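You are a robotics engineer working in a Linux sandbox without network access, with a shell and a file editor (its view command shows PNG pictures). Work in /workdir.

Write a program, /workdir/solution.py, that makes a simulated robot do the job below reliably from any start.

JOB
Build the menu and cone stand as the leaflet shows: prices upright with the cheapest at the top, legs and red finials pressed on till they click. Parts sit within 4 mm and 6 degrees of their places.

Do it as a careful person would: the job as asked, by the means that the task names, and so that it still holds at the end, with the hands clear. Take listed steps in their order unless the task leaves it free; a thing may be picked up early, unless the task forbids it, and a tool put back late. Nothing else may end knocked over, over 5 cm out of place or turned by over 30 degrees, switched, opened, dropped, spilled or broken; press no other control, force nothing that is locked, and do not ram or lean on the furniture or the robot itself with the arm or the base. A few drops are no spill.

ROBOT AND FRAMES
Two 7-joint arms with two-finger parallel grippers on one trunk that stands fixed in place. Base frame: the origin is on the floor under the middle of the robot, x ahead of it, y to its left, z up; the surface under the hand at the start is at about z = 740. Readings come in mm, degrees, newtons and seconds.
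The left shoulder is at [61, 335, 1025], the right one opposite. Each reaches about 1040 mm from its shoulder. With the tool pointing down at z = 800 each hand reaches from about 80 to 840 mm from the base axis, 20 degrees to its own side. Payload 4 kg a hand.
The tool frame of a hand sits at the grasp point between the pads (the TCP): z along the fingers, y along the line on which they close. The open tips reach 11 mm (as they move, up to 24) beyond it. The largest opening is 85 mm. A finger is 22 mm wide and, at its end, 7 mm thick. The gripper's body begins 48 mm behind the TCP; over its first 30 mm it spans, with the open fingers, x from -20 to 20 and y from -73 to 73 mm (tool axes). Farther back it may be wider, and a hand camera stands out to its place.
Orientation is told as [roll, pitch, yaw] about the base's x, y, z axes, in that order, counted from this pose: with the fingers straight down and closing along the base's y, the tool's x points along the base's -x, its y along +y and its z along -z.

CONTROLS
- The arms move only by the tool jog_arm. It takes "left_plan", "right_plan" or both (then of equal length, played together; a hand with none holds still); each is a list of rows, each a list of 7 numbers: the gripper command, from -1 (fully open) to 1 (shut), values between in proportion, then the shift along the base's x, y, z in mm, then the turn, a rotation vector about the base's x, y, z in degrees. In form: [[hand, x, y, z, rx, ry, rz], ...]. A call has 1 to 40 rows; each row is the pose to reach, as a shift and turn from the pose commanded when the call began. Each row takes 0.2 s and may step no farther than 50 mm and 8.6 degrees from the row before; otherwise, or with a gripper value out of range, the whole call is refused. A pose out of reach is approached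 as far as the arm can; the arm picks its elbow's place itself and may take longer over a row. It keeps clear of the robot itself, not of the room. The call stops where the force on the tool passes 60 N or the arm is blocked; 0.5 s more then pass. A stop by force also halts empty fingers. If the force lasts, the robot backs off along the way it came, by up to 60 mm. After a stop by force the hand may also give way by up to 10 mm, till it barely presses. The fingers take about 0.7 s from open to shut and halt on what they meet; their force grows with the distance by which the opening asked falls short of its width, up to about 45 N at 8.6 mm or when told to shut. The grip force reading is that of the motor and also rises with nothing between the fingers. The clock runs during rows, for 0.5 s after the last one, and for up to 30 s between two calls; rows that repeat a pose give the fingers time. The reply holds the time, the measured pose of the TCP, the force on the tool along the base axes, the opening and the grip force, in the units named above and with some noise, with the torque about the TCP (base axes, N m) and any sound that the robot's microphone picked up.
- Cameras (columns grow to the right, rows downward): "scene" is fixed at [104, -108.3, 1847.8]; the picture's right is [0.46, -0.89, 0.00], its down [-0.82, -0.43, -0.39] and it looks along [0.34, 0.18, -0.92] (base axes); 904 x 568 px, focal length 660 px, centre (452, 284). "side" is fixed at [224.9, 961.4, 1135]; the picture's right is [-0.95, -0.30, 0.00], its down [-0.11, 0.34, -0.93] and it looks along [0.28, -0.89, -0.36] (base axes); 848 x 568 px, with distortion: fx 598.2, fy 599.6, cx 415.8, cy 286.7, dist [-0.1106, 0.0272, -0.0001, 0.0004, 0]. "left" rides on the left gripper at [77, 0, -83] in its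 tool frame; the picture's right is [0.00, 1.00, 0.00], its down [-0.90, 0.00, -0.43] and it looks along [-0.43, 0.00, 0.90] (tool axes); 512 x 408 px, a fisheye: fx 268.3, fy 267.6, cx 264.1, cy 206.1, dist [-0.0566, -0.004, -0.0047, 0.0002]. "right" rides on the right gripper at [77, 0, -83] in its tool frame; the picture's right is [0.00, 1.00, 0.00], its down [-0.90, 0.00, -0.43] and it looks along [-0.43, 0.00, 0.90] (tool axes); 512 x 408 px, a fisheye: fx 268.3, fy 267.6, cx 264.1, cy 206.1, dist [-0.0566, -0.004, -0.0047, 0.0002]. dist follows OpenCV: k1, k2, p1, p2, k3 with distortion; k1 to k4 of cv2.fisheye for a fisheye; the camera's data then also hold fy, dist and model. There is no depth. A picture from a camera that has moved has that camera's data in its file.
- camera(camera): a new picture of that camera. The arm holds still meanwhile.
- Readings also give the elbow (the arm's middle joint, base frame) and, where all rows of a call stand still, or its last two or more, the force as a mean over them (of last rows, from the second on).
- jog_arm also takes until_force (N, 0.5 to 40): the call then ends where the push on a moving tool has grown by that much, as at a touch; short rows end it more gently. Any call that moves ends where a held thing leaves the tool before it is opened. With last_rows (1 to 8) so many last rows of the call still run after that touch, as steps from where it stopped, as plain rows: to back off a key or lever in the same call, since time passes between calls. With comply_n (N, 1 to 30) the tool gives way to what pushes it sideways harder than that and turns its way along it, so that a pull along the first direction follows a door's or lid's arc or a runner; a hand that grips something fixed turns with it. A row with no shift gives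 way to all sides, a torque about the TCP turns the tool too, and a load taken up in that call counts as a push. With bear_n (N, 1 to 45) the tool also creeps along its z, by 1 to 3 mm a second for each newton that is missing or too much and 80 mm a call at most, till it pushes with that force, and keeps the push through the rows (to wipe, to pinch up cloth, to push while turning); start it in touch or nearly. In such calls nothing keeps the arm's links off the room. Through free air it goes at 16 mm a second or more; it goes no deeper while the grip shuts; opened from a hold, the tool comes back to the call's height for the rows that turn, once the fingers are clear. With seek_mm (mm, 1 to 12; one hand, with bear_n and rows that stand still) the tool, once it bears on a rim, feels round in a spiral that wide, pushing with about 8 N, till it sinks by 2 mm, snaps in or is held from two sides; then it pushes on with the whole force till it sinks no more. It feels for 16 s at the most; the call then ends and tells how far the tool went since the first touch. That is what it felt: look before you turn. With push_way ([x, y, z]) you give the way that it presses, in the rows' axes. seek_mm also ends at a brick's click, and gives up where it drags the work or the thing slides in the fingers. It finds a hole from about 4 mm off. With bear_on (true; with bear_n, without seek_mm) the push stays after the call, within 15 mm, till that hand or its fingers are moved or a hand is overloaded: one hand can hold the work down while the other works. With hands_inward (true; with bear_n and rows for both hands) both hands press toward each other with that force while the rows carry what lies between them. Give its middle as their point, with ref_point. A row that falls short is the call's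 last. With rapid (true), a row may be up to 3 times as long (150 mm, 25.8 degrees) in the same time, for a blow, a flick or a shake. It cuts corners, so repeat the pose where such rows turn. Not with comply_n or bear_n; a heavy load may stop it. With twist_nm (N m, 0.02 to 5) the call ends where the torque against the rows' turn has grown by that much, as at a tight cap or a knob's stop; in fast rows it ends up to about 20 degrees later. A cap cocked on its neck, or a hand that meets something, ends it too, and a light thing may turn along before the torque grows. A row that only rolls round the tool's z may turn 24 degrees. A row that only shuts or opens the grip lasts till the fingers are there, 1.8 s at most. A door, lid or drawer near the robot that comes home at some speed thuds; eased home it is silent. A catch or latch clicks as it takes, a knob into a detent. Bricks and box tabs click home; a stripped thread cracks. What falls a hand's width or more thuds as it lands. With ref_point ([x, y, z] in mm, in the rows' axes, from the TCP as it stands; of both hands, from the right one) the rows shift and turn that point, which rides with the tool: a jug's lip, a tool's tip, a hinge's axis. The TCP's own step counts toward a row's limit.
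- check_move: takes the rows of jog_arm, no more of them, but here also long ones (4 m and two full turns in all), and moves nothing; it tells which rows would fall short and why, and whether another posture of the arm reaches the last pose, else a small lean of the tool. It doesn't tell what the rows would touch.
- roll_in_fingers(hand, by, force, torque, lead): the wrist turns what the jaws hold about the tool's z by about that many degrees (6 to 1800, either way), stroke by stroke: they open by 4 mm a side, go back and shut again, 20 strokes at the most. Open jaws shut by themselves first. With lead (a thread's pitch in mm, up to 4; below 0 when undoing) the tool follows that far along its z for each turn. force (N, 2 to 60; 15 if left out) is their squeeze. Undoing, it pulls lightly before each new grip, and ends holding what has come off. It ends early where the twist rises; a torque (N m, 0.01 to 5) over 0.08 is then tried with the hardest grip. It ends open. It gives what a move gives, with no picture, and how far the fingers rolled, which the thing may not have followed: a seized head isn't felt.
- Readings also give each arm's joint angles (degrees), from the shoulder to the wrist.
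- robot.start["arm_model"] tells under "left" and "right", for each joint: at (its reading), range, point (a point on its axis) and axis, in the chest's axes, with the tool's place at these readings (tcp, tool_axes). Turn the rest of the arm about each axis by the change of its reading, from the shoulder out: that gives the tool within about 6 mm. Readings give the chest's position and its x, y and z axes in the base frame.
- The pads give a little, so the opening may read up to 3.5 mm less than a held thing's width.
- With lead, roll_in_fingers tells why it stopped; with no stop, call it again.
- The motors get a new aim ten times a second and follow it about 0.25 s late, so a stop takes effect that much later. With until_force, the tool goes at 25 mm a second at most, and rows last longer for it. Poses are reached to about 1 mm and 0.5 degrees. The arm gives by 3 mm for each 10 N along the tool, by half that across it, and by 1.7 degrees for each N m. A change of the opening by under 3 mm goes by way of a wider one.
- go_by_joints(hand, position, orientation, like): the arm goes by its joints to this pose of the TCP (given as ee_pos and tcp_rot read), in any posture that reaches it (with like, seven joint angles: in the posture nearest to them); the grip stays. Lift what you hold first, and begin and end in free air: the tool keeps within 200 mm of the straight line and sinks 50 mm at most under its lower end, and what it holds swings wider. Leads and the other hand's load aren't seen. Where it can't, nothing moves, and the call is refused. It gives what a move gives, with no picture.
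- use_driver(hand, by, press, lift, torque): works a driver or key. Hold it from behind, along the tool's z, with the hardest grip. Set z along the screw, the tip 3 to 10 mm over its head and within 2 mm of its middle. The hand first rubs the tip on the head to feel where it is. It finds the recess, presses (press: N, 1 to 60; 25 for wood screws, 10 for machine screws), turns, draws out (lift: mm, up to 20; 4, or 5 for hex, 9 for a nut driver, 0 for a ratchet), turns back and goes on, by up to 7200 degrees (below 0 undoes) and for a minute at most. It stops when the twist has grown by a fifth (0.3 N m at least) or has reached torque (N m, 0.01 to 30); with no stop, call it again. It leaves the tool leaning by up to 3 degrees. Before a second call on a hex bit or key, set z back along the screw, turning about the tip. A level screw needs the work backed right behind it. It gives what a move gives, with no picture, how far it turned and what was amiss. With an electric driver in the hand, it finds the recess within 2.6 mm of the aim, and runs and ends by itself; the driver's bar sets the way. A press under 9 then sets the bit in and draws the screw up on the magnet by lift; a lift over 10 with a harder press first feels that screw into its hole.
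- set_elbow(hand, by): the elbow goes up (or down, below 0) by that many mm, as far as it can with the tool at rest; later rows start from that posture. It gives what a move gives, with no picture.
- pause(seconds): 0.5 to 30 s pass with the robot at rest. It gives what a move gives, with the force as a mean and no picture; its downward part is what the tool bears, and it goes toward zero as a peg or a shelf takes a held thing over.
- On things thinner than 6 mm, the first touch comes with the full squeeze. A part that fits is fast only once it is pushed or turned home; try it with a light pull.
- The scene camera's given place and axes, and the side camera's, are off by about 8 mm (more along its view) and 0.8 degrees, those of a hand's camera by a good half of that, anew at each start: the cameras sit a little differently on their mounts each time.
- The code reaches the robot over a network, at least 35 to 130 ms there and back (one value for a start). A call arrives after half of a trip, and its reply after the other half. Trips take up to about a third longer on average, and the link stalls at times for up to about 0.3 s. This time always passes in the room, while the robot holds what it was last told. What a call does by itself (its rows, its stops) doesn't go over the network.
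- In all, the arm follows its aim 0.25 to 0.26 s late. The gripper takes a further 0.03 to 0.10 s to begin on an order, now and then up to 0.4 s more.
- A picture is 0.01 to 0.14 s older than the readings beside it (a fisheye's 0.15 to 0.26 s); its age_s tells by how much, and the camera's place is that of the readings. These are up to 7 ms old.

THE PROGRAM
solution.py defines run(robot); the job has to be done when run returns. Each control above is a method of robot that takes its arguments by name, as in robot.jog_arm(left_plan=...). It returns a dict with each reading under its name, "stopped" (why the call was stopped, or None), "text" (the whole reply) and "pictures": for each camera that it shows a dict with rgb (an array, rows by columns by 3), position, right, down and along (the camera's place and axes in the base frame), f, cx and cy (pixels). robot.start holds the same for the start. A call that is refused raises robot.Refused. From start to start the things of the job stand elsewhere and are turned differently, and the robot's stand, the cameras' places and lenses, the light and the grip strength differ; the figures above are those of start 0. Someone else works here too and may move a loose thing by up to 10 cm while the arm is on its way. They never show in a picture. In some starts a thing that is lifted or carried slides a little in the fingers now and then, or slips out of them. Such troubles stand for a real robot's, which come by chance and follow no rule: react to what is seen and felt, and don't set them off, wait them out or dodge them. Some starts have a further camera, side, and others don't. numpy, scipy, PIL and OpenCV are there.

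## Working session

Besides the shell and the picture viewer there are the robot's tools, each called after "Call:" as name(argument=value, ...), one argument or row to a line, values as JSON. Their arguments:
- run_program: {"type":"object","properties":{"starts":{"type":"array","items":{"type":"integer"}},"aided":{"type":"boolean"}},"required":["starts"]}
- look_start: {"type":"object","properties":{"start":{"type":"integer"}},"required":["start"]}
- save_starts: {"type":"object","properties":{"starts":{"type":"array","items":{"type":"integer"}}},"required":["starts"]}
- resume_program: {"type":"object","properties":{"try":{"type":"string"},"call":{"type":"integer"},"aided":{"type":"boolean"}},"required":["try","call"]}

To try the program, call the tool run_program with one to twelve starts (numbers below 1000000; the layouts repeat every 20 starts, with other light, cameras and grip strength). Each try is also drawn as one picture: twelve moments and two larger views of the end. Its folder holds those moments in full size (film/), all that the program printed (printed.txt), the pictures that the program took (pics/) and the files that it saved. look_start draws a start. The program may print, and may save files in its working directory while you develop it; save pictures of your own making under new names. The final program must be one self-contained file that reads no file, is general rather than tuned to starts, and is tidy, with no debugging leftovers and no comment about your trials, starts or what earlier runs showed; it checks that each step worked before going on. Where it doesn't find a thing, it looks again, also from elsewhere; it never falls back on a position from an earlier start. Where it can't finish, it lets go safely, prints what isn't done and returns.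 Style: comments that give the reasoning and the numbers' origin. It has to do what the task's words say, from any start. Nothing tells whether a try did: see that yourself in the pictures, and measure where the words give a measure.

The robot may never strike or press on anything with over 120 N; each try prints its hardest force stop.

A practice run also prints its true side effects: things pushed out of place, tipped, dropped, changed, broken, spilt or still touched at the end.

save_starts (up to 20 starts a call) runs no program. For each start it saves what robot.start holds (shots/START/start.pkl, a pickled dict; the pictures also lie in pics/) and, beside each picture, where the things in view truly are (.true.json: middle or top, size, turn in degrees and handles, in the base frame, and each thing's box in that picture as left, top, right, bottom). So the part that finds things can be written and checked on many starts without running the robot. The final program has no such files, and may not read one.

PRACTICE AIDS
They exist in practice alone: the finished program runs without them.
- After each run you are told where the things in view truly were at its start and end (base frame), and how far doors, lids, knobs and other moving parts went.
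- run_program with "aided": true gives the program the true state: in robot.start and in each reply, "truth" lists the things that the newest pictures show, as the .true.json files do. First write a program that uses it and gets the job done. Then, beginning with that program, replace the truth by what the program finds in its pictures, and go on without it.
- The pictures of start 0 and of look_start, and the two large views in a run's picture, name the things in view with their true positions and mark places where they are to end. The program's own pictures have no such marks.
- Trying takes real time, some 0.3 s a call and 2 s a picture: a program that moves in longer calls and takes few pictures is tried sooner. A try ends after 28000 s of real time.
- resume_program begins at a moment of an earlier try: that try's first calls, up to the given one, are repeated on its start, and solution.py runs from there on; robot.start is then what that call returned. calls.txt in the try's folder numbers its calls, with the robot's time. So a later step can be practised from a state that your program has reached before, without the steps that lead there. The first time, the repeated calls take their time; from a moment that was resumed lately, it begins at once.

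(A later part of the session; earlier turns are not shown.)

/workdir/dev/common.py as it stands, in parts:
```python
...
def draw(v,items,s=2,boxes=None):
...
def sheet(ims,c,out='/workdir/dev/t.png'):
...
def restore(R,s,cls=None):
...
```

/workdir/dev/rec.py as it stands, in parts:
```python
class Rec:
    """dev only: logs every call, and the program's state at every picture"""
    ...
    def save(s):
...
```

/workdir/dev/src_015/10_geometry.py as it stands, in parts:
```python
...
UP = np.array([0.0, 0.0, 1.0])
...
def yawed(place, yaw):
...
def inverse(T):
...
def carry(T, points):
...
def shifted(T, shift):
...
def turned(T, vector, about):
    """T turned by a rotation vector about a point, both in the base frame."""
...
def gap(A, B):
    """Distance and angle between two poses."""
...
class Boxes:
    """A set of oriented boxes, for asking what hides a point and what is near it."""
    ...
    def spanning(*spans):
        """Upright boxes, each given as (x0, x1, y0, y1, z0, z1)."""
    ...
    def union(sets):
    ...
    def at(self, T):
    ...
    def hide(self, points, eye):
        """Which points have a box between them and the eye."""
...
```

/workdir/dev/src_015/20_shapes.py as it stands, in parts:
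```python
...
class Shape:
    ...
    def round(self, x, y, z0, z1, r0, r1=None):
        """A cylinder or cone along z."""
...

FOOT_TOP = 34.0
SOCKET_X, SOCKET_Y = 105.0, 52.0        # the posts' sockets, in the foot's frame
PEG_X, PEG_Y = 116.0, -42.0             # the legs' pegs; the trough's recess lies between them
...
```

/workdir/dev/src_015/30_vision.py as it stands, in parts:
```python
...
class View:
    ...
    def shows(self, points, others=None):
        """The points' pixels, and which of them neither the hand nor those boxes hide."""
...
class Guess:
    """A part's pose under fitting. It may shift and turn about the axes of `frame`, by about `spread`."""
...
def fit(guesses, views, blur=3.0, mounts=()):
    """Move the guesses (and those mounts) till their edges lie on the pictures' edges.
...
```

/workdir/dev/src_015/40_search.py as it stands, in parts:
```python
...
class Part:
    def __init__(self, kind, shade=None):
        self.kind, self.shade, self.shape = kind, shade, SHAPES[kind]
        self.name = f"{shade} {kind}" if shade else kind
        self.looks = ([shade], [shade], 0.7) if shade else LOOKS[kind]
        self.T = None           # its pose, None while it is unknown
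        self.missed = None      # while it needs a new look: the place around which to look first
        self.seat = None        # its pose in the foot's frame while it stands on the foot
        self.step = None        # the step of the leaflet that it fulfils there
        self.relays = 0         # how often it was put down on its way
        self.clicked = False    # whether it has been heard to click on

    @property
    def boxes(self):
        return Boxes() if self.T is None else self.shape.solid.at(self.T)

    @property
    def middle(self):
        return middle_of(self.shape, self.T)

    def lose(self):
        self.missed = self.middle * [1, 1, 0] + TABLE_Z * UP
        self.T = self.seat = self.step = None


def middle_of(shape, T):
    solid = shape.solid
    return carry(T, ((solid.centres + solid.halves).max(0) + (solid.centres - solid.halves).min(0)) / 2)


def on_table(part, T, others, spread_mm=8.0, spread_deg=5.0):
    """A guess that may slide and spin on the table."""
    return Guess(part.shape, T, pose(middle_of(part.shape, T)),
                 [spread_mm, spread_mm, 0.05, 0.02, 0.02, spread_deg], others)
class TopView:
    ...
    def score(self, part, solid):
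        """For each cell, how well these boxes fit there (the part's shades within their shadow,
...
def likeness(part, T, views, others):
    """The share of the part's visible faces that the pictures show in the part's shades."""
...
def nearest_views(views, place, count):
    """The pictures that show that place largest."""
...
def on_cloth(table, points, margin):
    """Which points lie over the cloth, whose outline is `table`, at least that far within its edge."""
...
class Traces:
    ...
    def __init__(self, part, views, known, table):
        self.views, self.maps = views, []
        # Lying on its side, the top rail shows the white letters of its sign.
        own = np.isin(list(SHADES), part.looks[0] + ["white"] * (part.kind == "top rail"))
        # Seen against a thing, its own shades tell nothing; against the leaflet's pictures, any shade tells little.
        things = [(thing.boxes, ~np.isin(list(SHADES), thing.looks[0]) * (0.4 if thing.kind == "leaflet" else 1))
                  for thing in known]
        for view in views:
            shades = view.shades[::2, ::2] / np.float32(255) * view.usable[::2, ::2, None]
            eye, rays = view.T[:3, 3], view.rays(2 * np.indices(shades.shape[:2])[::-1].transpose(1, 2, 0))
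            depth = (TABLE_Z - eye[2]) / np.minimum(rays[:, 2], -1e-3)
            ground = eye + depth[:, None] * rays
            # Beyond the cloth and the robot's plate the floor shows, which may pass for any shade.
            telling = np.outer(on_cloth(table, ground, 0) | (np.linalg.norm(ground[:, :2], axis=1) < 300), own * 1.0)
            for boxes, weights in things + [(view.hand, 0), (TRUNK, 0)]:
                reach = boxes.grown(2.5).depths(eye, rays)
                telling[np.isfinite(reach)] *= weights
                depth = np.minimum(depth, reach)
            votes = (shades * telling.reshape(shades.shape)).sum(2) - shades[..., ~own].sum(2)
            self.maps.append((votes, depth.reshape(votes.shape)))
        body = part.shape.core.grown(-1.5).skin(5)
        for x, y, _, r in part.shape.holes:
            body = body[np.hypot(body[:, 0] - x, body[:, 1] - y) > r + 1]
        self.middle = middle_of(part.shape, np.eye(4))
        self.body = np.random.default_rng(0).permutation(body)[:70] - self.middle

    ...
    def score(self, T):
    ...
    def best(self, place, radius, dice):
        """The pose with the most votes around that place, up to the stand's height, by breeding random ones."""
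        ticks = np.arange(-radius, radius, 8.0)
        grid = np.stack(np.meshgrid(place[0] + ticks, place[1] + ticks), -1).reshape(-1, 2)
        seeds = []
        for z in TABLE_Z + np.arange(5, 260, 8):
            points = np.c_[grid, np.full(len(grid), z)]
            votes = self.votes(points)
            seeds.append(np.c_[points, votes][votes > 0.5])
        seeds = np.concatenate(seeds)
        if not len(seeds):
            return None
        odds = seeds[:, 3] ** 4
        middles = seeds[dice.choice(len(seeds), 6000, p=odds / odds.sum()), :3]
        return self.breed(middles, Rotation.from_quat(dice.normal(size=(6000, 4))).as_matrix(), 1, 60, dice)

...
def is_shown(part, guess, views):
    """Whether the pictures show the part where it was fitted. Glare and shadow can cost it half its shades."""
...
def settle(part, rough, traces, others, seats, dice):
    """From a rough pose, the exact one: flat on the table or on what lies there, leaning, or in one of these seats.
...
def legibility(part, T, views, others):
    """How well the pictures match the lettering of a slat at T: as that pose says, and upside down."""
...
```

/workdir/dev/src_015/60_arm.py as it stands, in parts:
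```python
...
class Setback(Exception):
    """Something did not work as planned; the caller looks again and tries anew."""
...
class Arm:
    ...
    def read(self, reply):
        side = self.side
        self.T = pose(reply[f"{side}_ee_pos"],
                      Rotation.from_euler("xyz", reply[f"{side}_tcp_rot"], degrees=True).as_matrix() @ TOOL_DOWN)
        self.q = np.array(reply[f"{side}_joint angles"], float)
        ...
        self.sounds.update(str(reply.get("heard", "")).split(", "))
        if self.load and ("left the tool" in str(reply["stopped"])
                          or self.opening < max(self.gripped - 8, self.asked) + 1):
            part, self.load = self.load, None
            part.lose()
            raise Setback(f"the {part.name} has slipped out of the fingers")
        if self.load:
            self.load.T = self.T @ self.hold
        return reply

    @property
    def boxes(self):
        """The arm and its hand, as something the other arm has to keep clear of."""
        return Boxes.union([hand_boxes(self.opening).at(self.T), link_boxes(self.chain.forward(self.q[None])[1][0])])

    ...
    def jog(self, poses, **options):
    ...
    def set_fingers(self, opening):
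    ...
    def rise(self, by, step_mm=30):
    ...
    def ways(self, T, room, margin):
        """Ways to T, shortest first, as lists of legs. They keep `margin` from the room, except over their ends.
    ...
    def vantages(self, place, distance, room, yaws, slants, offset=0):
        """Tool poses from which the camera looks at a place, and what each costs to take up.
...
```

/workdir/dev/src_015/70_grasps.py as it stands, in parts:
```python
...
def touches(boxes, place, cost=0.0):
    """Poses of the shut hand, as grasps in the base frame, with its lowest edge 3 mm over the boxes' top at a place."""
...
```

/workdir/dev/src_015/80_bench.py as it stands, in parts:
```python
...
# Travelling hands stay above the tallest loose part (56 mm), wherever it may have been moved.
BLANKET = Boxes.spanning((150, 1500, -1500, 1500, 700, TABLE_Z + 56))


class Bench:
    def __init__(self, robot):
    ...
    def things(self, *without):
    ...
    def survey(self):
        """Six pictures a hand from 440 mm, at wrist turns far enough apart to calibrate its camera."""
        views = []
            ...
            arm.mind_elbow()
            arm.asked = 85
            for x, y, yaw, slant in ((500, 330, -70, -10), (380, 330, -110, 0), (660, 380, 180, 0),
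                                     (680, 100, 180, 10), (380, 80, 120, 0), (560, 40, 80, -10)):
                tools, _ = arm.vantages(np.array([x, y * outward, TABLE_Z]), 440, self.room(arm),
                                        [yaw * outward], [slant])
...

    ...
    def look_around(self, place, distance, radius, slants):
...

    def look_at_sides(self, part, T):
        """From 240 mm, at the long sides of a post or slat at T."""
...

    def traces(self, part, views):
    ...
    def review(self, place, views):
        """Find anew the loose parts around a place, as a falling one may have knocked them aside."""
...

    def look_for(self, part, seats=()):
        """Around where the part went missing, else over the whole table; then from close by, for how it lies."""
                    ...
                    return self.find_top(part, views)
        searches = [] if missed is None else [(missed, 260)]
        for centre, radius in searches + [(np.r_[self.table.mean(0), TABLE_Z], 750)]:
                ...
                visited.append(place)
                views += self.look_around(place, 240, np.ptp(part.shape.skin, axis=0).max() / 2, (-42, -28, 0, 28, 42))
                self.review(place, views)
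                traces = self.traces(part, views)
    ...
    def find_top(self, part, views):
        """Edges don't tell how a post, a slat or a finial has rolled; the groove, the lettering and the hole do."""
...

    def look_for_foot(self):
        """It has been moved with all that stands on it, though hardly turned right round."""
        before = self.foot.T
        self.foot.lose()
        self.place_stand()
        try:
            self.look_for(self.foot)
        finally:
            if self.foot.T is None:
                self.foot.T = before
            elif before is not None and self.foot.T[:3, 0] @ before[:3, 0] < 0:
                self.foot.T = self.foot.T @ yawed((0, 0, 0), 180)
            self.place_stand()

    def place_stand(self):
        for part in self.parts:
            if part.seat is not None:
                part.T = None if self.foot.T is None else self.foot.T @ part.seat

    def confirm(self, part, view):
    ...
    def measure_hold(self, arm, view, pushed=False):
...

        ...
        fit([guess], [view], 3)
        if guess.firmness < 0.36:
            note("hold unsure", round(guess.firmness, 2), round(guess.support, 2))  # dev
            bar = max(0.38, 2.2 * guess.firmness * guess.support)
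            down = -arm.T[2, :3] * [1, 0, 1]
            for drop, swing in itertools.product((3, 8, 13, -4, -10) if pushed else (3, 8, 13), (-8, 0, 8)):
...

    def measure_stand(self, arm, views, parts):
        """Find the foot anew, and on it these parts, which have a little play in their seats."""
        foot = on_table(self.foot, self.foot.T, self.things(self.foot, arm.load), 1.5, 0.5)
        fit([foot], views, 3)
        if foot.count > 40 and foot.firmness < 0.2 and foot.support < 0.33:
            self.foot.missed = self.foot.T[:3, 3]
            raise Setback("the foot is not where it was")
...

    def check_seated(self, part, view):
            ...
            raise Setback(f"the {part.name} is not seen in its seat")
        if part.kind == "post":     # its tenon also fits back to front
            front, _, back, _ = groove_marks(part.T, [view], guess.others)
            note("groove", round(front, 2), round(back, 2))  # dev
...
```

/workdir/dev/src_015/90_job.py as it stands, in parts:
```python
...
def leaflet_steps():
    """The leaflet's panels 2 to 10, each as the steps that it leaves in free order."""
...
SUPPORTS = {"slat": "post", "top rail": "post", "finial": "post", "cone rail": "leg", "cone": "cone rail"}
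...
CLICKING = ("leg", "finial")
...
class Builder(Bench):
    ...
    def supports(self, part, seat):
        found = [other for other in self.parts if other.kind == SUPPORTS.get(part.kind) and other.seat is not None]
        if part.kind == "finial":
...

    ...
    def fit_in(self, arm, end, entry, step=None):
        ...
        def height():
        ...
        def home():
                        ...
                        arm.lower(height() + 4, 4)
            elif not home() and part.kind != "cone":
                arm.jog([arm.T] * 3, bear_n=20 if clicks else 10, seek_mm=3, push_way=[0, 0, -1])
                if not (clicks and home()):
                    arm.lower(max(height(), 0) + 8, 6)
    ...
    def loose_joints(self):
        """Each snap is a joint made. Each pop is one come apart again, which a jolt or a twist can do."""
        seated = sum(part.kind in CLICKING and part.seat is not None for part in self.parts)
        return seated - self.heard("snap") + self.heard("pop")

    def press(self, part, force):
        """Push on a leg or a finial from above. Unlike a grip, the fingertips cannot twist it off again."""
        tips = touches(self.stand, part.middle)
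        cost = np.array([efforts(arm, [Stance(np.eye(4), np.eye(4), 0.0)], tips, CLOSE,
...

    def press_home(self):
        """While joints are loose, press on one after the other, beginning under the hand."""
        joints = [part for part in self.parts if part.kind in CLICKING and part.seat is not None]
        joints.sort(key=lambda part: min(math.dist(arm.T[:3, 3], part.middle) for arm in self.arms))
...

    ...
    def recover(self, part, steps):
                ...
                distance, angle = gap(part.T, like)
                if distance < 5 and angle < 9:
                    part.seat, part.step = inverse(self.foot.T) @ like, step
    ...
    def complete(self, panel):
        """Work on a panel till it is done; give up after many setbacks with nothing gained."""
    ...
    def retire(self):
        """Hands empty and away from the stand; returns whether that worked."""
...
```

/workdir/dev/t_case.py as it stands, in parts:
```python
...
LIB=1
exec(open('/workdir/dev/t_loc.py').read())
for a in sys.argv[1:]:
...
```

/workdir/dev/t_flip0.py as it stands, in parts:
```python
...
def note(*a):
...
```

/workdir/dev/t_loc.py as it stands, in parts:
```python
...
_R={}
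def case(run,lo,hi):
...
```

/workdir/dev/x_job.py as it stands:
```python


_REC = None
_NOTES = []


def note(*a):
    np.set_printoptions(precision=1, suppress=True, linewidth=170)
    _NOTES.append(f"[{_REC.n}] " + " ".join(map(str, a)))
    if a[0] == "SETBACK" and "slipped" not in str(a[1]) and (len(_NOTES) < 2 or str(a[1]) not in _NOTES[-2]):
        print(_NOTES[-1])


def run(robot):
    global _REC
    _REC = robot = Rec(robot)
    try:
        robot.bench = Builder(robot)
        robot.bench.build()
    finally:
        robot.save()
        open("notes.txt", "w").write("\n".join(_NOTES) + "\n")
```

```bash
cd /workdir; export OMP_NUM_THREADS=1 OPENBLAS_NUM_THREADS=1; python3 - <<'E'
import sys;sys.path.insert(0,'dev');from ed import *
sub('60_arm.py','''        if self.load and ("left the tool" in str(reply["stopped"])
                          or self.opening < max(self.gripped - 8, self.asked) + 1):
            part, self.load = self.load, None
            part.lose()
            raise Setback(f"the {part.name} has slipped out of the fingers")
        if self.load:
            self.load.T = self.T @ self.hold
        return reply
''','''        if self.load:
            self.load.T = self.T @ self.hold
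            if "left the tool" in str(reply["stopped"]) or self.opening < max(self.gripped - 8, self.asked) + 1:
                part, self.load = self.load, None
                part.lose()
                raise Setback(f"the {part.name} has slipped out of the fingers")
        return reply
''')
sub('40_search.py','''            # Beyond the cloth and the robot's plate the floor shows, which may pass for any shade.
            telling = np.outer(on_cloth(table, ground, 0) | (np.linalg.norm(ground[:, :2], axis=1) < 300), own * 1.0)
''','''            # Beyond the cloth the floor shows, which may pass for any shade.
            telling = np.outer(on_cloth(table, ground, 0), own * 1.0)
''')
sub('40_search.py','''        self.views, self.maps = views, []
''','''        self.views, self.table, self.maps = views, table, []
''')
sub('40_search.py','''        seeds = []
        for z in''','''        grid = grid[on_cloth(self.table, grid, -20)]
        seeds = []
        for z in''')
sub('20_shapes.py','''FOOT_TOP = 34.0
''','''class Assembly(Shape):
    """Several shapes, each at its pose, seen as one."""

    def __init__(self, members):
        super().__init__()
        self.members = members
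        self.solid = Boxes.union(shape.solid.at(T) for shape, T in members)
        self.core = Boxes.union(shape.core.at(T) for shape, T in members)

    def outline(self, eye, step):
        pieces = []
        for i, (shape, T) in enumerate(self.members):
            points, tangents, edges = shape.outline(carry(inverse(T), eye), step)
            pieces.append((carry(T, points), tangents @ T[:3, :3].T, edges * len(self.members) + i))
        points, tangents, edges = (np.concatenate(column) for column in zip(*pieces))
        seen = ~self.core.hide(points, eye)
        return points[seen], tangents[seen], edges[seen]


FOOT_TOP = 34.0
''')
sub('80_bench.py','''    @property
    def stand(self):
        return Boxes.union(part.boxes for part in self.parts if part.seat is not None)

    def room(self, arm):
        """All that the arm and its load have to keep clear of on their ways."""
        # While the leaflet or the stand has yet to be found, it could be anywhere, up to 270 mm tall.
        lost = self.leaflet.T is None or self.foot.T is None
        unknown = [Boxes.spanning((250, 1300, -900, 900, 700, 1010))] if lost else []
''','''    @property
    def seated(self):
        return [part for part in self.parts if part.seat is not None]

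    def stand(self):
        """The foot with all that stands on it, as one part."""
        stand = Part("foot")
        stand.shape = Assembly([(self.foot.shape, np.eye(4))] + [(part.shape, part.seat) for part in self.seated])
        stand.looks = (sorted({shade for part in [self.foot] + self.seated for shade in part.looks[0]}), [], 0)
        stand.T = self.foot.T
        return stand

    @property
    def unsafe(self):
        """While the leaflet or the stand has yet to be found, it could be anywhere, up to 270 mm tall."""
        return self.leaflet.T is None or self.foot.T is None

    def room(self, arm):
        """All that the arm and its load have to keep clear of on their ways."""
        unknown = [Boxes.spanning((250, 1300, -900, 900, 700, 1010))] if self.unsafe else []
''')
sub('80_bench.py','''        arm.asked = 85
        tools, cost = arm.vantages(place, distance,''','''        arm.asked = 85
        distance = SURVEY_DISTANCE if self.unsafe else distance
        tools, cost = arm.vantages(place, distance,''')
sub('80_bench.py','''        """Six pictures a hand from 440 mm, at wrist turns far enough apart to calibrate its camera."""''','''        """Six pictures a hand, at wrist turns far enough apart to calibrate its camera."""''')
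sub('80_bench.py','''TABLE_Z]), 440, self.room(arm),''','''TABLE_Z]), SURVEY_DISTANCE, self.room(arm),''')
sub('80_bench.py','''TABLE_Z + 56))
''','''TABLE_Z + 56))

SURVEY_DISTANCE = 440.0     # with the camera this far from the table, the fingers clear the tallest thing on it
''')
cut('80_bench.py','    def look_for(self, part, seats=()):','        searches = []','''    def shows_at(self, part, T):
        """Look from close by whether the part is at T; if so it is placed there. Returns the pictures."""
        others = self.things(part)
        if part.kind == "slat":     # a brown one against the brown foot has no edges, but its lettering can be read
            views = self.look_at_sides(part, T)
            if legibility(part, T, views, others).max() > 0.35 and likeness(part, T, views, others) > 0.3:
                part.T = T
        else:
            views = self.look_closely(part, middle_of(part.shape, T))
            guess = Guess(part.shape, T, T, [3, 3, 1, 1, 1, 2], others)
            fit([guess], views, 4)
            note("seat", part.name, guess.change, f"f{guess.firmness:.2f} s{guess.support:.2f} n{guess.count}", likeness(part, guess.T, views, others))  # dev
            if is_shown(part, guess, views):
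                part.T = guess.T
        return views

    def look_for(self, part, seats=()):
        """Around where the part went missing, else over the whole table; then from close by, for how it lies."""
        missed = part.missed if part.T is None else part.middle
        part.T = part.missed = None
        views, visited = [], []
        for seat in seats:      # let go just above its seat, a part is likely to have dropped in
            if missed is not None and math.dist(missed[:2], seat[:2, 3]) < 120:
                views += self.shows_at(part, seat)
                if part.T is not None:
                    return self.find_top(part, views)
''')
sub('80_bench.py','''self.look_around(place, 240, np.ptp(part.shape.skin, axis=0).max() / 2, (-42, -28, 0, 28, 42))
''','''self.look_closely(part, place)
''')
sub('80_bench.py','''    def look_at_sides(self, part, T):''','''    def look_closely(self, part, place):
        return self.look_around(place, 240, np.ptp(part.shape.skin, axis=0).max() / 2, (-42, -28, 0, 28, 42))

    def look_at_sides(self, part, T):''')
cut('80_bench.py','    def look_for_foot(self):','    def place_stand','''    def look_for_foot(self):
        """It may have been moved with all that stands on it, though hardly turned right round."""
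        before, stand = self.foot.T, self.stand()
        self.foot.T = self.foot.missed = None
        self.place_stand()
        try:
            self.look_for(stand, [] if before is None else [before])
        finally:
            self.foot.T = before if stand.T is None else stand.T
            self.foot.missed = stand.missed
            if before is not None and self.foot.T[:3, 0] @ before[:3, 0] < 0:
                self.foot.T = self.foot.T @ yawed((0, 0, 0), 180)
            self.place_stand()

''')
sub('80_bench.py','''        for part in self.parts:
            if part.seat is not None:
                part.T = None if self.foot.T is None else self.foot.T @ part.seat
''','''        for part in self.seated:
            part.T = None if self.foot.T is None else self.foot.T @ part.seat
''')
sub('80_bench.py','''        foot = on_table(self.foot, self.foot.T, self.things(self.foot, arm.load), 1.5, 0.5)
        fit([foot], views, 3)
        if foot.count > 40 and foot.firmness < 0.2 and foot.support < 0.33:
            self.foot.missed''','''        # The foot alone gives the truest place, but late in the job little of it shows.
        for thing, own in ((self.foot, []), (self.stand(), self.seated)):
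            foot = on_table(thing, self.foot.T, self.things(self.foot, arm.load, *own), 1.5, 0.5)
            fit([foot], views, 3)
            if foot.count < 40 or foot.firmness > 0.2 or foot.support > 0.33:
                break
        else:
            self.foot.missed''')
sub('80_bench.py','''        if guess.firmness < 0.36:
            note("hold unsure", round(guess.firmness, 2), round(guess.support, 2))  # dev
            bar = max(0.38, 2.2 * guess.firmness * guess.support)
''','''        # A post fills the picture and fits it firmly, so there a weaker doubt is reason enough.
        doubt, gain = (0.58, 1.45) if part.kind == "post" else (0.36, 2.2)
        if guess.firmness < doubt:
            note("hold unsure", round(guess.firmness, 2), round(guess.support, 2))  # dev
            bar = max(0.38, gain * guess.firmness * guess.support)
''')
sub('80_bench.py','''        if part.kind == "post":     # its tenon also fits back to front
''','''        if part.kind == "cone rail":    # with one end caught on its pin, that end stands 10 mm high
            ends = [(s * PEG_X, 0, 0) for s in (-1, 1)]
            if (carry(guess.T, ends) - carry(part.T, ends))[:, 2].max() > 7:
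                part.seat, part.step = inverse(self.foot.T) @ guess.T, None
                self.place_stand()
                raise Setback("the cone rail hangs on one of its pins")
        if part.kind == "post":     # its tenon also fits back to front
''')
sub('90_job.py','''            elif not home() and part.kind != "cone":
                arm.jog([arm.T] * 3, bear_n=20 if clicks else 10, seek_mm=3, push_way=[0, 0, -1])
''','''            elif part.kind != "cone" and (not home() or part.kind == "cone rail" and height() > 3):
                arm.jog([arm.T] * 3, bear_n=20 if clicks else 10, seek_mm=3 + attempt, push_way=[0, 0, -1])
''')
sub('90_job.py','''        tips = touches(self.stand, part.middle)''','''        tips = touches(self.stand().boxes, part.middle)''')
sub('90_job.py','''        found = [other for other in self.parts if other.kind == SUPPORTS.get(part.kind) and other.seat is not None]''','''        found = [other for other in self.seated if other.kind == SUPPORTS.get(part.kind)]''')
sub('90_job.py','''        seated = sum(part.kind in CLICKING and part.seat is not None for part in self.parts)
        return seated - self''','''        return sum(part.kind in CLICKING for part in self.seated) - self''')
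sub('90_job.py','''        joints = [part for part in self.parts if part.kind in CLICKING and part.seat is not None]''','''        joints = [part for part in self.seated if part.kind in CLICKING]''')
E
grep -n "\.stand\b" src/* dev/x_*.py | cut -c1-150
cat > dev/t_x.py <<'E'
LIB=1
exec(open('/workdir/dev/t_loc.py').read())
# the false alarm of the foot
b,views,_=case('015_start126',644,647)
snaps=_R['015_start126'][1];s=[s for s in snaps if s['n']==647][0];b2,arm=restore(_R['015_start126'][0],s,Builder)
for v in views: v.hand=Boxes.union([v.hand,b2.parts[b2.parts.index(arm.load)].boxes])
for thing,own in ((b2.foot,[]),(b2.stand(),b2.seated)):
    g=on_table(thing,b2.foot.T,b2.things(b2.foot,arm.load,*own),1.5,.5);t0=time.time();fit([g],views,3);print(g.count,round(g.firmness,2),round(g.support,2),g.change,time.time()-t0)
before=b2.foot.T
# the survey that followed
b,views,_=case('015_start126',655,713);print(len(views))
stand=b.stand();print(b.foot.T is None,len(b.seated))
g=Guess(stand.shape,before,before,[3,3,1,1,1,2],b.things());t0=time.time();near=nearest_views(views,middle_of(stand.shape,before),4);fit([g],near,4);print(g.count,g.firmness,g.support,g.change,likeness(stand,g.T,near,g.others),time.time()-t0)
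t0=time.time();tr=b.traces(stand,views);rough=tr.best(before[:3,3]+[60,-50,0],260,b.dice);print(gap(rough,before),tr.score(rough),tr.score(before),time.time()-t0)
T=settle(stand,rough,tr,b.things(),(),b.dice);print(T is not None and gap(T,before),time.time()-t0)
E
python3 dev/t_x.py
```

```text
src/80_bench.py:242:        before, stand = self.foot.T, self.stand()
src/80_bench.py:311:        for thing, own in ((self.foot, []), (self.stand(), self.seated)):
src/90_job.py:330:        tips = touches(self.stand().boxes, part.middle)
60 0.05 0.2 [ 0.21 -0.06  0.   -0.   -0.    0.08] 0.13939571380615234
1778 0.62 0.74 [-0.11 -0.01  0.26  0.02 -0.02  0.07] 0.6630806922912598
13
False 16
2144 0.5658780824572391 0.7333744168281555 [-0.25  0.18  0.83  0.5   0.23  0.2 ] 0.9640798551134282 1.839148759841919
(103.83425611493665, 47.63376298715056) 0.43215689063072205 0.0 7.868937253952026
False 17.311731815338135
```

```bash
cd /workdir; export OMP_NUM_THREADS=1 OPENBLAS_NUM_THREADS=1; sed -i 's/^stand=b.stand();print.*/stand=b.stand();stand.T=None;b.foot.T=None;b.place_stand();views=views[-12:]/' dev/t_x.py; V=1 python3 dev/t_x.py | tail -12 | cut -c1-150
```

```text
60 0.05 0.2 [ 0.21 -0.06  0.   -0.   -0.    0.08] 0.1392688751220703
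1778 0.62 0.74 [-0.11 -0.01  0.26  0.02 -0.02  0.07] 0.8686959743499756
13
3091 0.5788470246083752 0.7121117115020752 [-0.24  0.16  0.57  0.46  0.22  0.22] 0.9644166362197053 1.731750726699829
(176.72555412461583, 92.53873490208477) 5.302621841430664 5.291898250579834 6.237823009490967
  try 0.8 [487.53 -48.22 852.09] [-1.    0.05 -0.03] f0.12 s0.21 n3954 v4.9 m-0
  try 1.0 [480.33 -37.95 872.78] [-0.  0.  1.] f0.49 s0.69 n3757 v5.3 m4651
  try 1.0 [485.96 -41.03 872.74] [ 0. -0.  1.] f0.13 s0.16 n3533 v3.6 m-0
  try 0.8 [487.92 -46.31 860.71] [-1.   -0.    0.04] f0.09 s0.14 n3923 v3.4 m-0
  try 0.8 [485.9  -46.62 856.37] [1.   0.01 0.04] f0.09 s0.15 n4468 v2.0 m-0
(0.5619399767682219, 0.25342505182801844) 15.693018198013306
```

```bash
cd /workdir; export OMP_NUM_THREADS=1 OPENBLAS_NUM_THREADS=1; python3 - <<'E'
import sys;sys.path.insert(0,'dev');from ed import *
sub('90_job.py','if distance < 5 and angle < 9:','if distance < 4 and angle < 9:')
E
cat > dev/x_drop2.py <<'E'


_PENDING = []
_align = Arm.align
_fit_in = Builder.fit_in
_goal = Builder.goal
_STATE = dict(fitting=False, yaw=0.0)
_DICE = np.random.default_rng(5)


def fit_in(self, arm, end, entry, step=None):
    _STATE["fitting"] = True
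    if arm.load.kind == "cone rail" and "skew" in _PENDING:
        _PENDING.remove("skew")
        _STATE["yaw"] = 0.75 * _DICE.choice([-1, 1])
    try:
        _fit_in(self, arm, end, entry, step)
    finally:
        _STATE["fitting"], _STATE["yaw"] = False, 0.0
    if "alarm" in _PENDING and self.seated[-1].kind == "cone":
        _PENDING.remove("alarm")
        self.foot.missed = self.foot.T[:3, 3]
        if _STATE["shift"]:
            self.foot.T = shifted(self.foot.T, [-45, 40, 0])
            self.place_stand()


def goal(self, seat, entry, supports):
    T = _goal(self, seat, entry, supports)
    return turned(T, _STATE["yaw"] * UP, carry(T, (116 * _STATE["end"], 0, 0)))


def align(self, T, points, tolerance):
    error = _align(self, T, points, tolerance)
    if self.load and _STATE["fitting"] and self.load.name in _PENDING:
        part, self.load = self.load, None
        _PENDING.remove(part.name)
        note("DROP", part.name)
        self.set_fingers(min(85, self.opening + 12))
        part.lose()
        self.rise(40)
        raise Setback("slipped (forced)")
    return error


Builder.fit_in, Arm.align, Builder.goal = fit_in, align, goal


def run(robot):
    global _REC, _DICE
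    _REC = robot = Rec(robot)
    k = int(abs(robot.start["right_ee_pos"][0] * 10 + robot.start["left_ee_pos"][1] * 10))
    _DICE = np.random.default_rng(k)
    _STATE.update(end=_DICE.choice([-1, 1]), shift=k % 2)
    _PENDING.extend(["skew", "cone", "cone", "alarm"] + list(_DICE.choice(["post", "trough", "leg", "cone rail", "top rail", "finial"], 3, replace=False)))
    print([str(p) for p in _PENDING], _STATE["shift"])
    try:
        b = robot.bench = Builder(robot)
        P = leaflet_steps()
        failed = next((pa[0].name for pa in P[:1] + P[7:] if not b.complete(pa)), None)
        print(b.retire(), failed, b.loose_joints())
    finally:
        robot.save()
        open("notes.txt", "w").write("\n".join(_NOTES) + "\n")
E
dev/build.sh dev/rec.py dev/x_job.py; python3 dev/t_dry.py 005_start0 006_start19 2>&1 | tail -4 | cut -c1-200; python3 dev/t_case.py $(cat dev/cases.txt) | cut -c1-220;  dev/build.sh dev/rec.py dev/x_job.py dev/x_drop2.py
```

```text
2640 solution.py
The stand is built.
005_start0 [] rows s 617.7 81
The stand is built.
006_start19 [] rows s 603.0 85
014_start74:254-288:top_rail:449,225,768 rough [461. 240. 750.] 6.7 -> (array([468., 241., 752.]), array([-0.  ,  0.97, -0.24]), 6.5) 13 [([467.0, 241.0, 752.0], 103)]
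014_start75:323-375:top_rail:329,-119,757 rough [ 329. -115.  754.] 9.2 -> (array([ 330., -120.,  753.]), array([-0.01,  0.98, -0.22]), 9.3) 33 [([330.0, -120.0, 752.0], 103)]
014_start60:689-723:cone:442,-33,893 rough [477. -74. 849.] 3.0 -> None 9 [([463.0, -15.0, 855.0], 79)]
014_start60:254-287:brown_slat:543,244,760 rough [540. 250. 772.] 3.2 -> (array([542., 237., 770.]), array([-0.2 , -0.03, -0.98]), 3.1) 14 [([542.0, 236.0, 770.0], 11)]
014_start69:483-519:leg:423,-54,760 rough [423. -52. 758.] 2.9 -> (array([414., -49., 752.]), array([-1., -0., -0.]), 2.1) 13 []
014_start63:205-240:top_rail:469,141,771 rough [465. 143. 773.] 6.8 -> (array([470., 141., 771.]), array([ 0.  , -0.69,  0.73]), 6.6) 13 [([470.0, 141.0, 770.0], 45)]
014_start72:75-107:post:662,26,767 rough [649.  26. 777.] 1.3 -> (array([663.,  26., 767.]), array([ 0.04, -0.99, -0.14]), 0.9) 17 [([661.0, 20.0, 768.0], 98), ([663.0, 26.0, 768.0], 98)]
2704 solution.py
```

```bash
cd /workdir; export OMP_NUM_THREADS=1 OPENBLAS_NUM_THREADS=1; cat > dev/t_x.py <<'E'
LIB=1
exec(open('/workdir/dev/t_loc.py').read())
b,views,tr=case('014_start60',689,723);place=np.array([442,-33,893.])
p=next(p for p in b.parts if p.name=='cone' and p.T is None)
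b.review(place,views);traces=b.traces(p,views);ims=[]
for seed in range(5):
    dice=np.random.default_rng(seed)
    rough=traces.best(place,120,dice)
    T=settle(p,rough,traces,b.things(p),(),dice)
    print('rough',middle_of(p.shape,rough).round(),rough[:3,2],round(traces.score(rough),1),'->',None if T is None else (middle_of(p.shape,T).round(),T[:3,2],round(traces.score(T),1)),flush=True)
    if T is None and not ims: ims=[draw(v,[(p.shape,rough,None)],1) for v in views[-4:]]
if ims: sheet(ims,2)
E
python3 dev/t_x.py
```

```text
rough [477. -74. 849.] [-0.53  0.65  0.54] 3.0 -> None
rough [473. -74. 850.] [-0.46  0.61  0.65] 3.0 -> None
rough [475. -73. 847.] [-0.46  0.58  0.67] 3.0 -> (array([462., -15., 856.]), array([-0.08, -0.98,  0.2 ]), 1.7)
rough [472. -73. 847.] [-0.38  0.62  0.69] 3.0 -> None
rough [457. -66. 843.] [-0.03  0.46  0.89] 2.9 -> (array([462., -15., 856.]), array([-0.08, -0.98,  0.2 ]), 1.7)
```

Call:
run_program(
  starts=[80,83,84,86,89,92],
  aided=true,
)

```text
start 80: the program ran to its end; ended at 1890 s after 1001 calls; force stops 0; side effects: none; picture: runs/016_start80/film.png
truly, at the start (base frame, mm): menu stand foot middle [524.0, 25.0, 763.0], turned -94.0 degrees; grooved post middle [528.0, -279.0, 755.0], turned 82.0 degrees; grooved post middle [452.0, -290.0, 755.0], turned 90.0 degrees; white price slat middle [422.0, 376.0, 751.0], turned -90.0 degrees; yellow price slat middle [613.0, 302.0, 751.0], turned -94.0 degrees; orange price slat middle [317.0, 425.0, 751.0], turned -108.0 degrees; purple price slat middle [472.0, 371.0, 751.0], turned -93.0 degrees; brown price slat middle [380.0, 370.0, 751.0], turned -90.0 degrees; pink price slat middle [533.0, 408.0, 751.0], turned -99.0 degrees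; top rail middle [458.0, 233.0, 768.0], turned 0.0 degrees; steel drip trough middle [385.0, -321.0, 748.0], turned 85.0 degrees; cone rail middle [691.0, -209.0, 747.0], turned -105.0 degrees; card cone middle [348.0, 125.0, 755.0], turned -90.0 degrees; card cone middle [348.0, 33.0, 755.0], turned -90.0 degrees; card cone middle [349.0, -59.0, 755.0], turned -90.0 degrees; red finial middle [290.0, -265.0, 752.0], turned -137.0 degrees
truly, at the end (base frame, mm): menu stand foot middle [524.0, 25.0, 763.0], turned -95.0 degrees; grooved post middle [584.0, 125.0, 864.0], turned -94.0 degrees; grooved post middle [568.0, -84.0, 864.0], turned 86.0 degrees; white price slat middle [422.0, 376.0, 751.0], turned -90.0 degrees; yellow price slat middle [613.0, 302.0, 751.0], turned -94.0 degrees; orange price slat middle [317.0, 425.0, 751.0], turned -108.0 degrees; purple price slat middle [472.0, 371.0, 751.0], turned -93.0 degrees; brown price slat middle [380.0, 370.0, 751.0], turned -90.0 degrees; pink price slat middle [533.0, 408.0, 751.0], turned -99.0 degrees; top rail middle [576.0, 21.0, 978.0], turned 86.0 degrees; steel drip trough middle [481.0, 27.0, 778.0], turned -94.0 degrees; cone rail middle [482.0, 29.0, 832.0], turned -94.0 degrees; card cone middle [477.0, -40.0, 832.0], turned 10.0 degrees; card cone middle [487.0, 97.0, 831.0], turned -22.0 degrees; card cone middle [483.0, 27.0, 831.0], turned -37.0 degrees; red finial middle [584.0, 125.0, 979.0], turned -93.0 degrees
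['skew', 'cone', 'cone', 'alarm', 'cone rail', 'finial', 'leg'] 1
True None 0

start 83: the program ran to its end; ended at 1066 s after 675 calls; force stops 0; side effects: none; picture: runs/016_start83/film.png
truly, at the start (base frame, mm): menu stand foot middle [513.0, -8.0, 763.0], turned -93.0 degrees; grooved post middle [579.0, -370.0, 755.0], turned 108.0 degrees; grooved post middle [469.0, -301.0, 755.0], turned 102.0 degrees; white price slat middle [439.0, 363.0, 751.0], turned -83.0 degrees; yellow price slat middle [601.0, 314.0, 751.0], turned -91.0 degrees; orange price slat middle [297.0, 405.0, 751.0], turned 88.0 degrees; purple price slat middle [491.0, 314.0, 751.0], turned 90.0 degrees; brown price slat middle [336.0, 325.0, 751.0], turned -89.0 degrees; pink price slat middle [559.0, 347.0, 751.0], turned -90.0 degrees; top rail middle [468.0, 168.0, 768.0], turned -2.0 degrees; steel drip trough middle [380.0, -338.0, 748.0], turned -96.0 degrees; cone rail middle [759.0, -177.0, 747.0], turned -95.0 degrees; card cone middle [348.0, 75.0, 755.0], turned -90.0 degrees; card cone middle [348.0, -17.0, 755.0], turned -90.0 degrees; card cone middle [349.0, -109.0, 755.0], turned -90.0 degrees; red finial middle [288.0, -340.0, 752.0], turned -64.0 degrees
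truly, at the end (base frame, mm): menu stand foot middle [513.0, -8.0, 763.0], turned -93.0 degrees; grooved post middle [570.0, 94.0, 864.0], turned -93.0 degrees; grooved post middle [560.0, -116.0, 864.0], turned 87.0 degrees; white price slat middle [439.0, 363.0, 751.0], turned -83.0 degrees; yellow price slat middle [601.0, 314.0, 751.0], turned -91.0 degrees; orange price slat middle [297.0, 405.0, 751.0], turned 88.0 degrees; purple price slat middle [491.0, 314.0, 751.0], turned 90.0 degrees; brown price slat middle [336.0, 325.0, 751.0], turned -89.0 degrees; pink price slat middle [559.0, 347.0, 751.0], turned -90.0 degrees; top rail middle [565.0, -10.0, 978.0], turned 88.0 degrees; steel drip trough middle [471.0, -7.0, 778.0], turned 87.0 degrees; cone rail middle [472.0, -7.0, 832.0], turned -92.0 degrees; card cone middle [472.0, -6.0, 832.0], turned -121.0 degrees; card cone middle [469.0, -75.0, 831.0], turned 12.0 degrees; card cone middle [476.0, 61.0, 831.0], turned -166.0 degrees; red finial middle [570.0, 94.0, 979.0], turned -53.0 degrees
['skew', 'cone', 'cone', 'alarm', 'post', 'trough', 'cone rail'] 1
True None 0

start 84: the program ran to its end; ended at 1811 s after 1046 calls; force stops 0; side effects: none; picture: runs/016_start84/film.png
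truly, at the start (base frame, mm): menu stand foot middle [544.0, -66.0, 763.0], turned -81.0 degrees; grooved post middle [607.0, -386.0, 755.0], turned 110.0 degrees; grooved post middle [464.0, -359.0, 755.0], turned 80.0 degrees; white price slat middle [621.0, 283.0, 751.0], turned 85.0 degrees; yellow price slat middle [560.0, 253.0, 751.0], turned -92.0 degrees; orange price slat middle [324.0, 262.0, 751.0], turned -81.0 degrees; purple price slat middle [486.0, 265.0, 751.0], turned -90.0 degrees; brown price slat middle [423.0, 334.0, 751.0], turned 89.0 degrees; pink price slat middle [527.0, 277.0, 751.0], turned -89.0 degrees; top rail middle [409.0, 123.0, 768.0], turned -4.0 degrees; steel drip trough middle [377.0, -349.0, 748.0], turned -92.0 degrees; cone rail middle [802.0, -375.0, 747.0], turned -63.0 degrees; card cone middle [348.0, 25.0, 755.0], turned -90.0 degrees; card cone middle [349.0, -67.0, 755.0], turned -90.0 degrees; card cone middle [349.0, -159.0, 755.0], turned -90.0 degrees; red finial middle [296.0, -443.0, 752.0], turned 5.0 degrees
truly, at the end (base frame, mm): menu stand foot middle [544.0, -66.0, 763.0], turned -81.0 degrees; grooved post middle [579.0, 46.0, 864.0], turned -81.0 degrees; grooved post middle [611.0, -162.0, 864.0], turned 99.0 degrees; white price slat middle [621.0, 283.0, 751.0], turned 85.0 degrees; yellow price slat middle [560.0, 253.0, 751.0], turned -92.0 degrees; orange price slat middle [324.0, 262.0, 751.0], turned -81.0 degrees; purple price slat middle [486.0, 265.0, 751.0], turned -90.0 degrees; brown price slat middle [423.0, 334.0, 751.0], turned 89.0 degrees; pink price slat middle [527.0, 277.0, 751.0], turned -89.0 degrees; top rail middle [596.0, -57.0, 978.0], turned 99.0 degrees; steel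 drip trough middle [503.0, -74.0, 778.0], turned -81.0 degrees; cone rail middle [502.0, -72.0, 832.0], turned 99.0 degrees; card cone middle [506.0, -68.0, 854.0], turned 12.0 degrees; card cone middle [349.0, -67.0, 755.0], turned -90.0 degrees; card cone middle [500.0, -75.0, 830.0], turned -36.0 degrees; red finial middle [611.0, -162.0, 979.0], turned 168.0 degrees
['skew', 'cone', 'cone', 'alarm', 'finial', 'top rail', 'cone rail'] 1
[366] SETBACK the finial is not where it was
[925] SETBACK the cone is nowhere to be seen
[1044] SETBACK the cone is nowhere to be seen
True cone 0

start 86: the program ran to its end; ended at 1460 s after 870 calls; force stops 0; side effects: none; picture: runs/016_start86/film.png
truly, at the start (base frame, mm): menu stand foot middle [481.0, -37.0, 763.0], turned -94.0 degrees; grooved post middle [529.0, -354.0, 755.0], turned 95.0 degrees; grooved post middle [434.0, -329.0, 755.0], turned 71.0 degrees; white price slat middle [376.0, 345.0, 751.0], turned -85.0 degrees; yellow price slat middle [424.0, 168.0, 751.0], turned 169.0 degrees; orange price slat middle [284.0, 408.0, 751.0], turned 96.0 degrees; purple price slat middle [427.0, 339.0, 751.0], turned 82.0 degrees; brown price slat middle [333.0, 310.0, 751.0], turned -91.0 degrees; pink price slat middle [495.0, 319.0, 751.0], turned -89.0 degrees; top rail middle [587.0, 272.0, 768.0], turned -94.0 degrees; steel drip trough middle [324.0, -354.0, 748.0], turned -88.0 degrees; cone rail middle [687.0, -353.0, 747.0], turned -116.0 degrees; card cone middle [298.0, 75.0, 755.0], turned -90.0 degrees; card cone middle [298.0, -17.0, 755.0], turned -90.0 degrees; card cone middle [298.0, -109.0, 755.0], turned -90.0 degrees; red finial middle [264.0, -361.0,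 752.0], turned -82.0 degrees
truly, at the end (base frame, mm): menu stand foot middle [481.0, -37.0, 763.0], turned -94.0 degrees; grooved post middle [540.0, 64.0, 864.0], turned -94.0 degrees; grooved post middle [525.0, -146.0, 864.0], turned 86.0 degrees; white price slat middle [376.0, 345.0, 751.0], turned -85.0 degrees; yellow price slat middle [424.0, 168.0, 751.0], turned 169.0 degrees; orange price slat middle [284.0, 408.0, 751.0], turned 96.0 degrees; purple price slat middle [427.0, 339.0, 751.0], turned 82.0 degrees; brown price slat middle [333.0, 310.0, 751.0], turned -91.0 degrees; pink price slat middle [495.0, 319.0, 751.0], turned -89.0 degrees; top rail middle [533.0, -41.0, 978.0], turned -94.0 degrees; steel drip trough middle [440.0, -34.0, 778.0], turned -94.0 degrees; cone rail middle [439.0, -35.0, 832.0], turned 86.0 degrees; card cone middle [439.0, -34.0, 832.0], turned -122.0 degrees; card cone middle [298.0, -17.0, 755.0], turned -90.0 degrees; card cone middle [298.0, -109.0, 755.0], turned -90.0 degrees; red finial middle [540.0, 64.0, 979.0], turned -94.0 degrees
['skew', 'cone', 'cone', 'alarm', 'trough', 'leg', 'cone rail'] 0
[609] SETBACK the cone is nowhere to be seen
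[733] SETBACK the cone is nowhere to be seen
[868] SETBACK the cone is nowhere to be seen
True cone 0

start 89: the program ran to its end; ended at 905 s after 571 calls; force stops 0; side effects: none; picture: runs/016_start89/film.png
truly, at the start (base frame, mm): menu stand foot middle [542.0, -74.0, 763.0], turned -78.0 degrees; grooved post middle [548.0, -393.0, 755.0], turned 74.0 degrees; grooved post middle [451.0, -384.0, 755.0], turned 91.0 degrees; white price slat middle [440.0, 283.0, 751.0], turned -89.0 degrees; yellow price slat middle [557.0, 334.0, 751.0], turned 106.0 degrees; orange price slat middle [271.0, 330.0, 751.0], turned -81.0 degrees; purple price slat middle [483.0, 275.0, 751.0], turned -97.0 degrees; brown price slat middle [374.0, 316.0, 751.0], turned -108.0 degrees; pink price slat middle [634.0, 278.0, 751.0], turned 101.0 degrees; top rail middle [490.0, 109.0, 768.0], turned 2.0 degrees; steel drip trough middle [374.0, -389.0, 748.0], turned -98.0 degrees; cone rail middle [696.0, -417.0, 747.0], turned -63.0 degrees; card cone middle [348.0, 25.0, 755.0], turned -90.0 degrees; card cone middle [349.0, -67.0, 755.0], turned -90.0 degrees; card cone middle [349.0, -159.0, 755.0], turned -90.0 degrees; red finial middle [253.0, -462.0, 752.0], turned -69.0 degrees
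truly, at the end (base frame, mm): menu stand foot middle [542.0, -74.0, 763.0], turned -78.0 degrees; grooved post middle [570.0, 39.0, 864.0], turned -78.0 degrees; grooved post middle [615.0, -166.0, 864.0], turned 102.0 degrees; white price slat middle [440.0, 283.0, 751.0], turned -89.0 degrees; yellow price slat middle [557.0, 334.0, 751.0], turned 106.0 degrees; orange price slat middle [271.0, 330.0, 751.0], turned -81.0 degrees; purple price slat middle [483.0, 275.0, 751.0], turned -97.0 degrees; brown price slat middle [374.0, 316.0, 751.0], turned -108.0 degrees; pink price slat middle [634.0, 278.0, 751.0], turned 101.0 degrees; top rail middle [594.0, -63.0, 978.0], turned 102.0 degrees; steel drip trough middle [501.0, -84.0, 778.0], turned -78.0 degrees; cone rail middle [500.0, -83.0, 832.0], turned 102.0 degrees; card cone middle [486.0, -15.0, 832.0], turned 177.0 degrees; card cone middle [515.0, -150.0, 831.0], turned -3.0 degrees; card cone middle [500.0, -83.0, 832.0], turned -28.0 degrees; red finial middle [570.0, 39.0, 979.0], turned -125.0 degrees
['skew', 'cone', 'cone', 'alarm', 'leg', 'top rail', 'trough'] 0
[386] SETBACK the cone rail is not where it was
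True None 0

start 92: the program ran to its end; ended at 861 s after 545 calls; force stops 0; side effects: none; picture: runs/016_start92/film.png
truly, at the start (base frame, mm): menu stand foot middle [477.0, -83.0, 763.0], turned -91.0 degrees; grooved post middle [478.0, -363.0, 755.0], turned 90.0 degrees; grooved post middle [400.0, -353.0, 755.0], turned 94.0 degrees; white price slat middle [371.0, 284.0, 751.0], turned 112.0 degrees; yellow price slat middle [577.0, 353.0, 751.0], turned -83.0 degrees; orange price slat middle [285.0, 260.0, 751.0], turned -90.0 degrees; purple price slat middle [592.0, 56.0, 751.0], turned -87.0 degrees; brown price slat middle [242.0, 305.0, 751.0], turned 80.0 degrees; pink price slat middle [465.0, 388.0, 751.0], turned 78.0 degrees; top rail middle [435.0, 158.0, 768.0], turned 0.0 degrees; steel drip trough middle [315.0, -392.0, 748.0], turned -98.0 degrees; cone rail middle [719.0, -390.0, 747.0], turned 173.0 degrees; card cone middle [298.0, 25.0, 755.0], turned -90.0 degrees; card cone middle [299.0, -67.0, 755.0], turned -90.0 degrees; card cone middle [299.0, -159.0, 755.0], turned -90.0 degrees; red finial middle [209.0, -391.0, 752.0], turned -114.0 degrees
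truly, at the end (base frame, mm): menu stand foot middle [477.0, -83.0, 763.0], turned -91.0 degrees; grooved post middle [532.0, 20.0, 864.0], turned -91.0 degrees; grooved post middle [527.0, -189.0, 864.0], turned 88.0 degrees; white price slat middle [371.0, 284.0, 751.0], turned 112.0 degrees; yellow price slat middle [577.0, 353.0, 751.0], turned -83.0 degrees; orange price slat middle [285.0, 260.0, 751.0], turned -90.0 degrees; purple price slat middle [592.0, 56.0, 751.0], turned -87.0 degrees; brown price slat middle [242.0, 305.0, 751.0], turned 80.0 degrees; pink price slat middle [465.0, 388.0, 751.0], turned 78.0 degrees; top rail middle [529.0, -84.0, 978.0], turned 89.0 degrees; steel drip trough middle [434.0, -83.0, 778.0], turned -92.0 degrees; cone rail middle [436.0, -82.0, 832.0], turned -91.0 degrees; card cone middle [438.0, -14.0, 831.0], turned -178.0 degrees; card cone middle [435.0, -151.0, 831.0], turned 2.0 degrees; card cone middle [437.0, -81.0, 832.0], turned -145.0 degrees; red finial middle [532.0, 20.0, 979.0], turned -112.0 degrees
['skew', 'cone', 'cone', 'alarm', 'post', 'top rail', 'trough'] 1
[309] SETBACK the trough is not where it was
True None 0
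```

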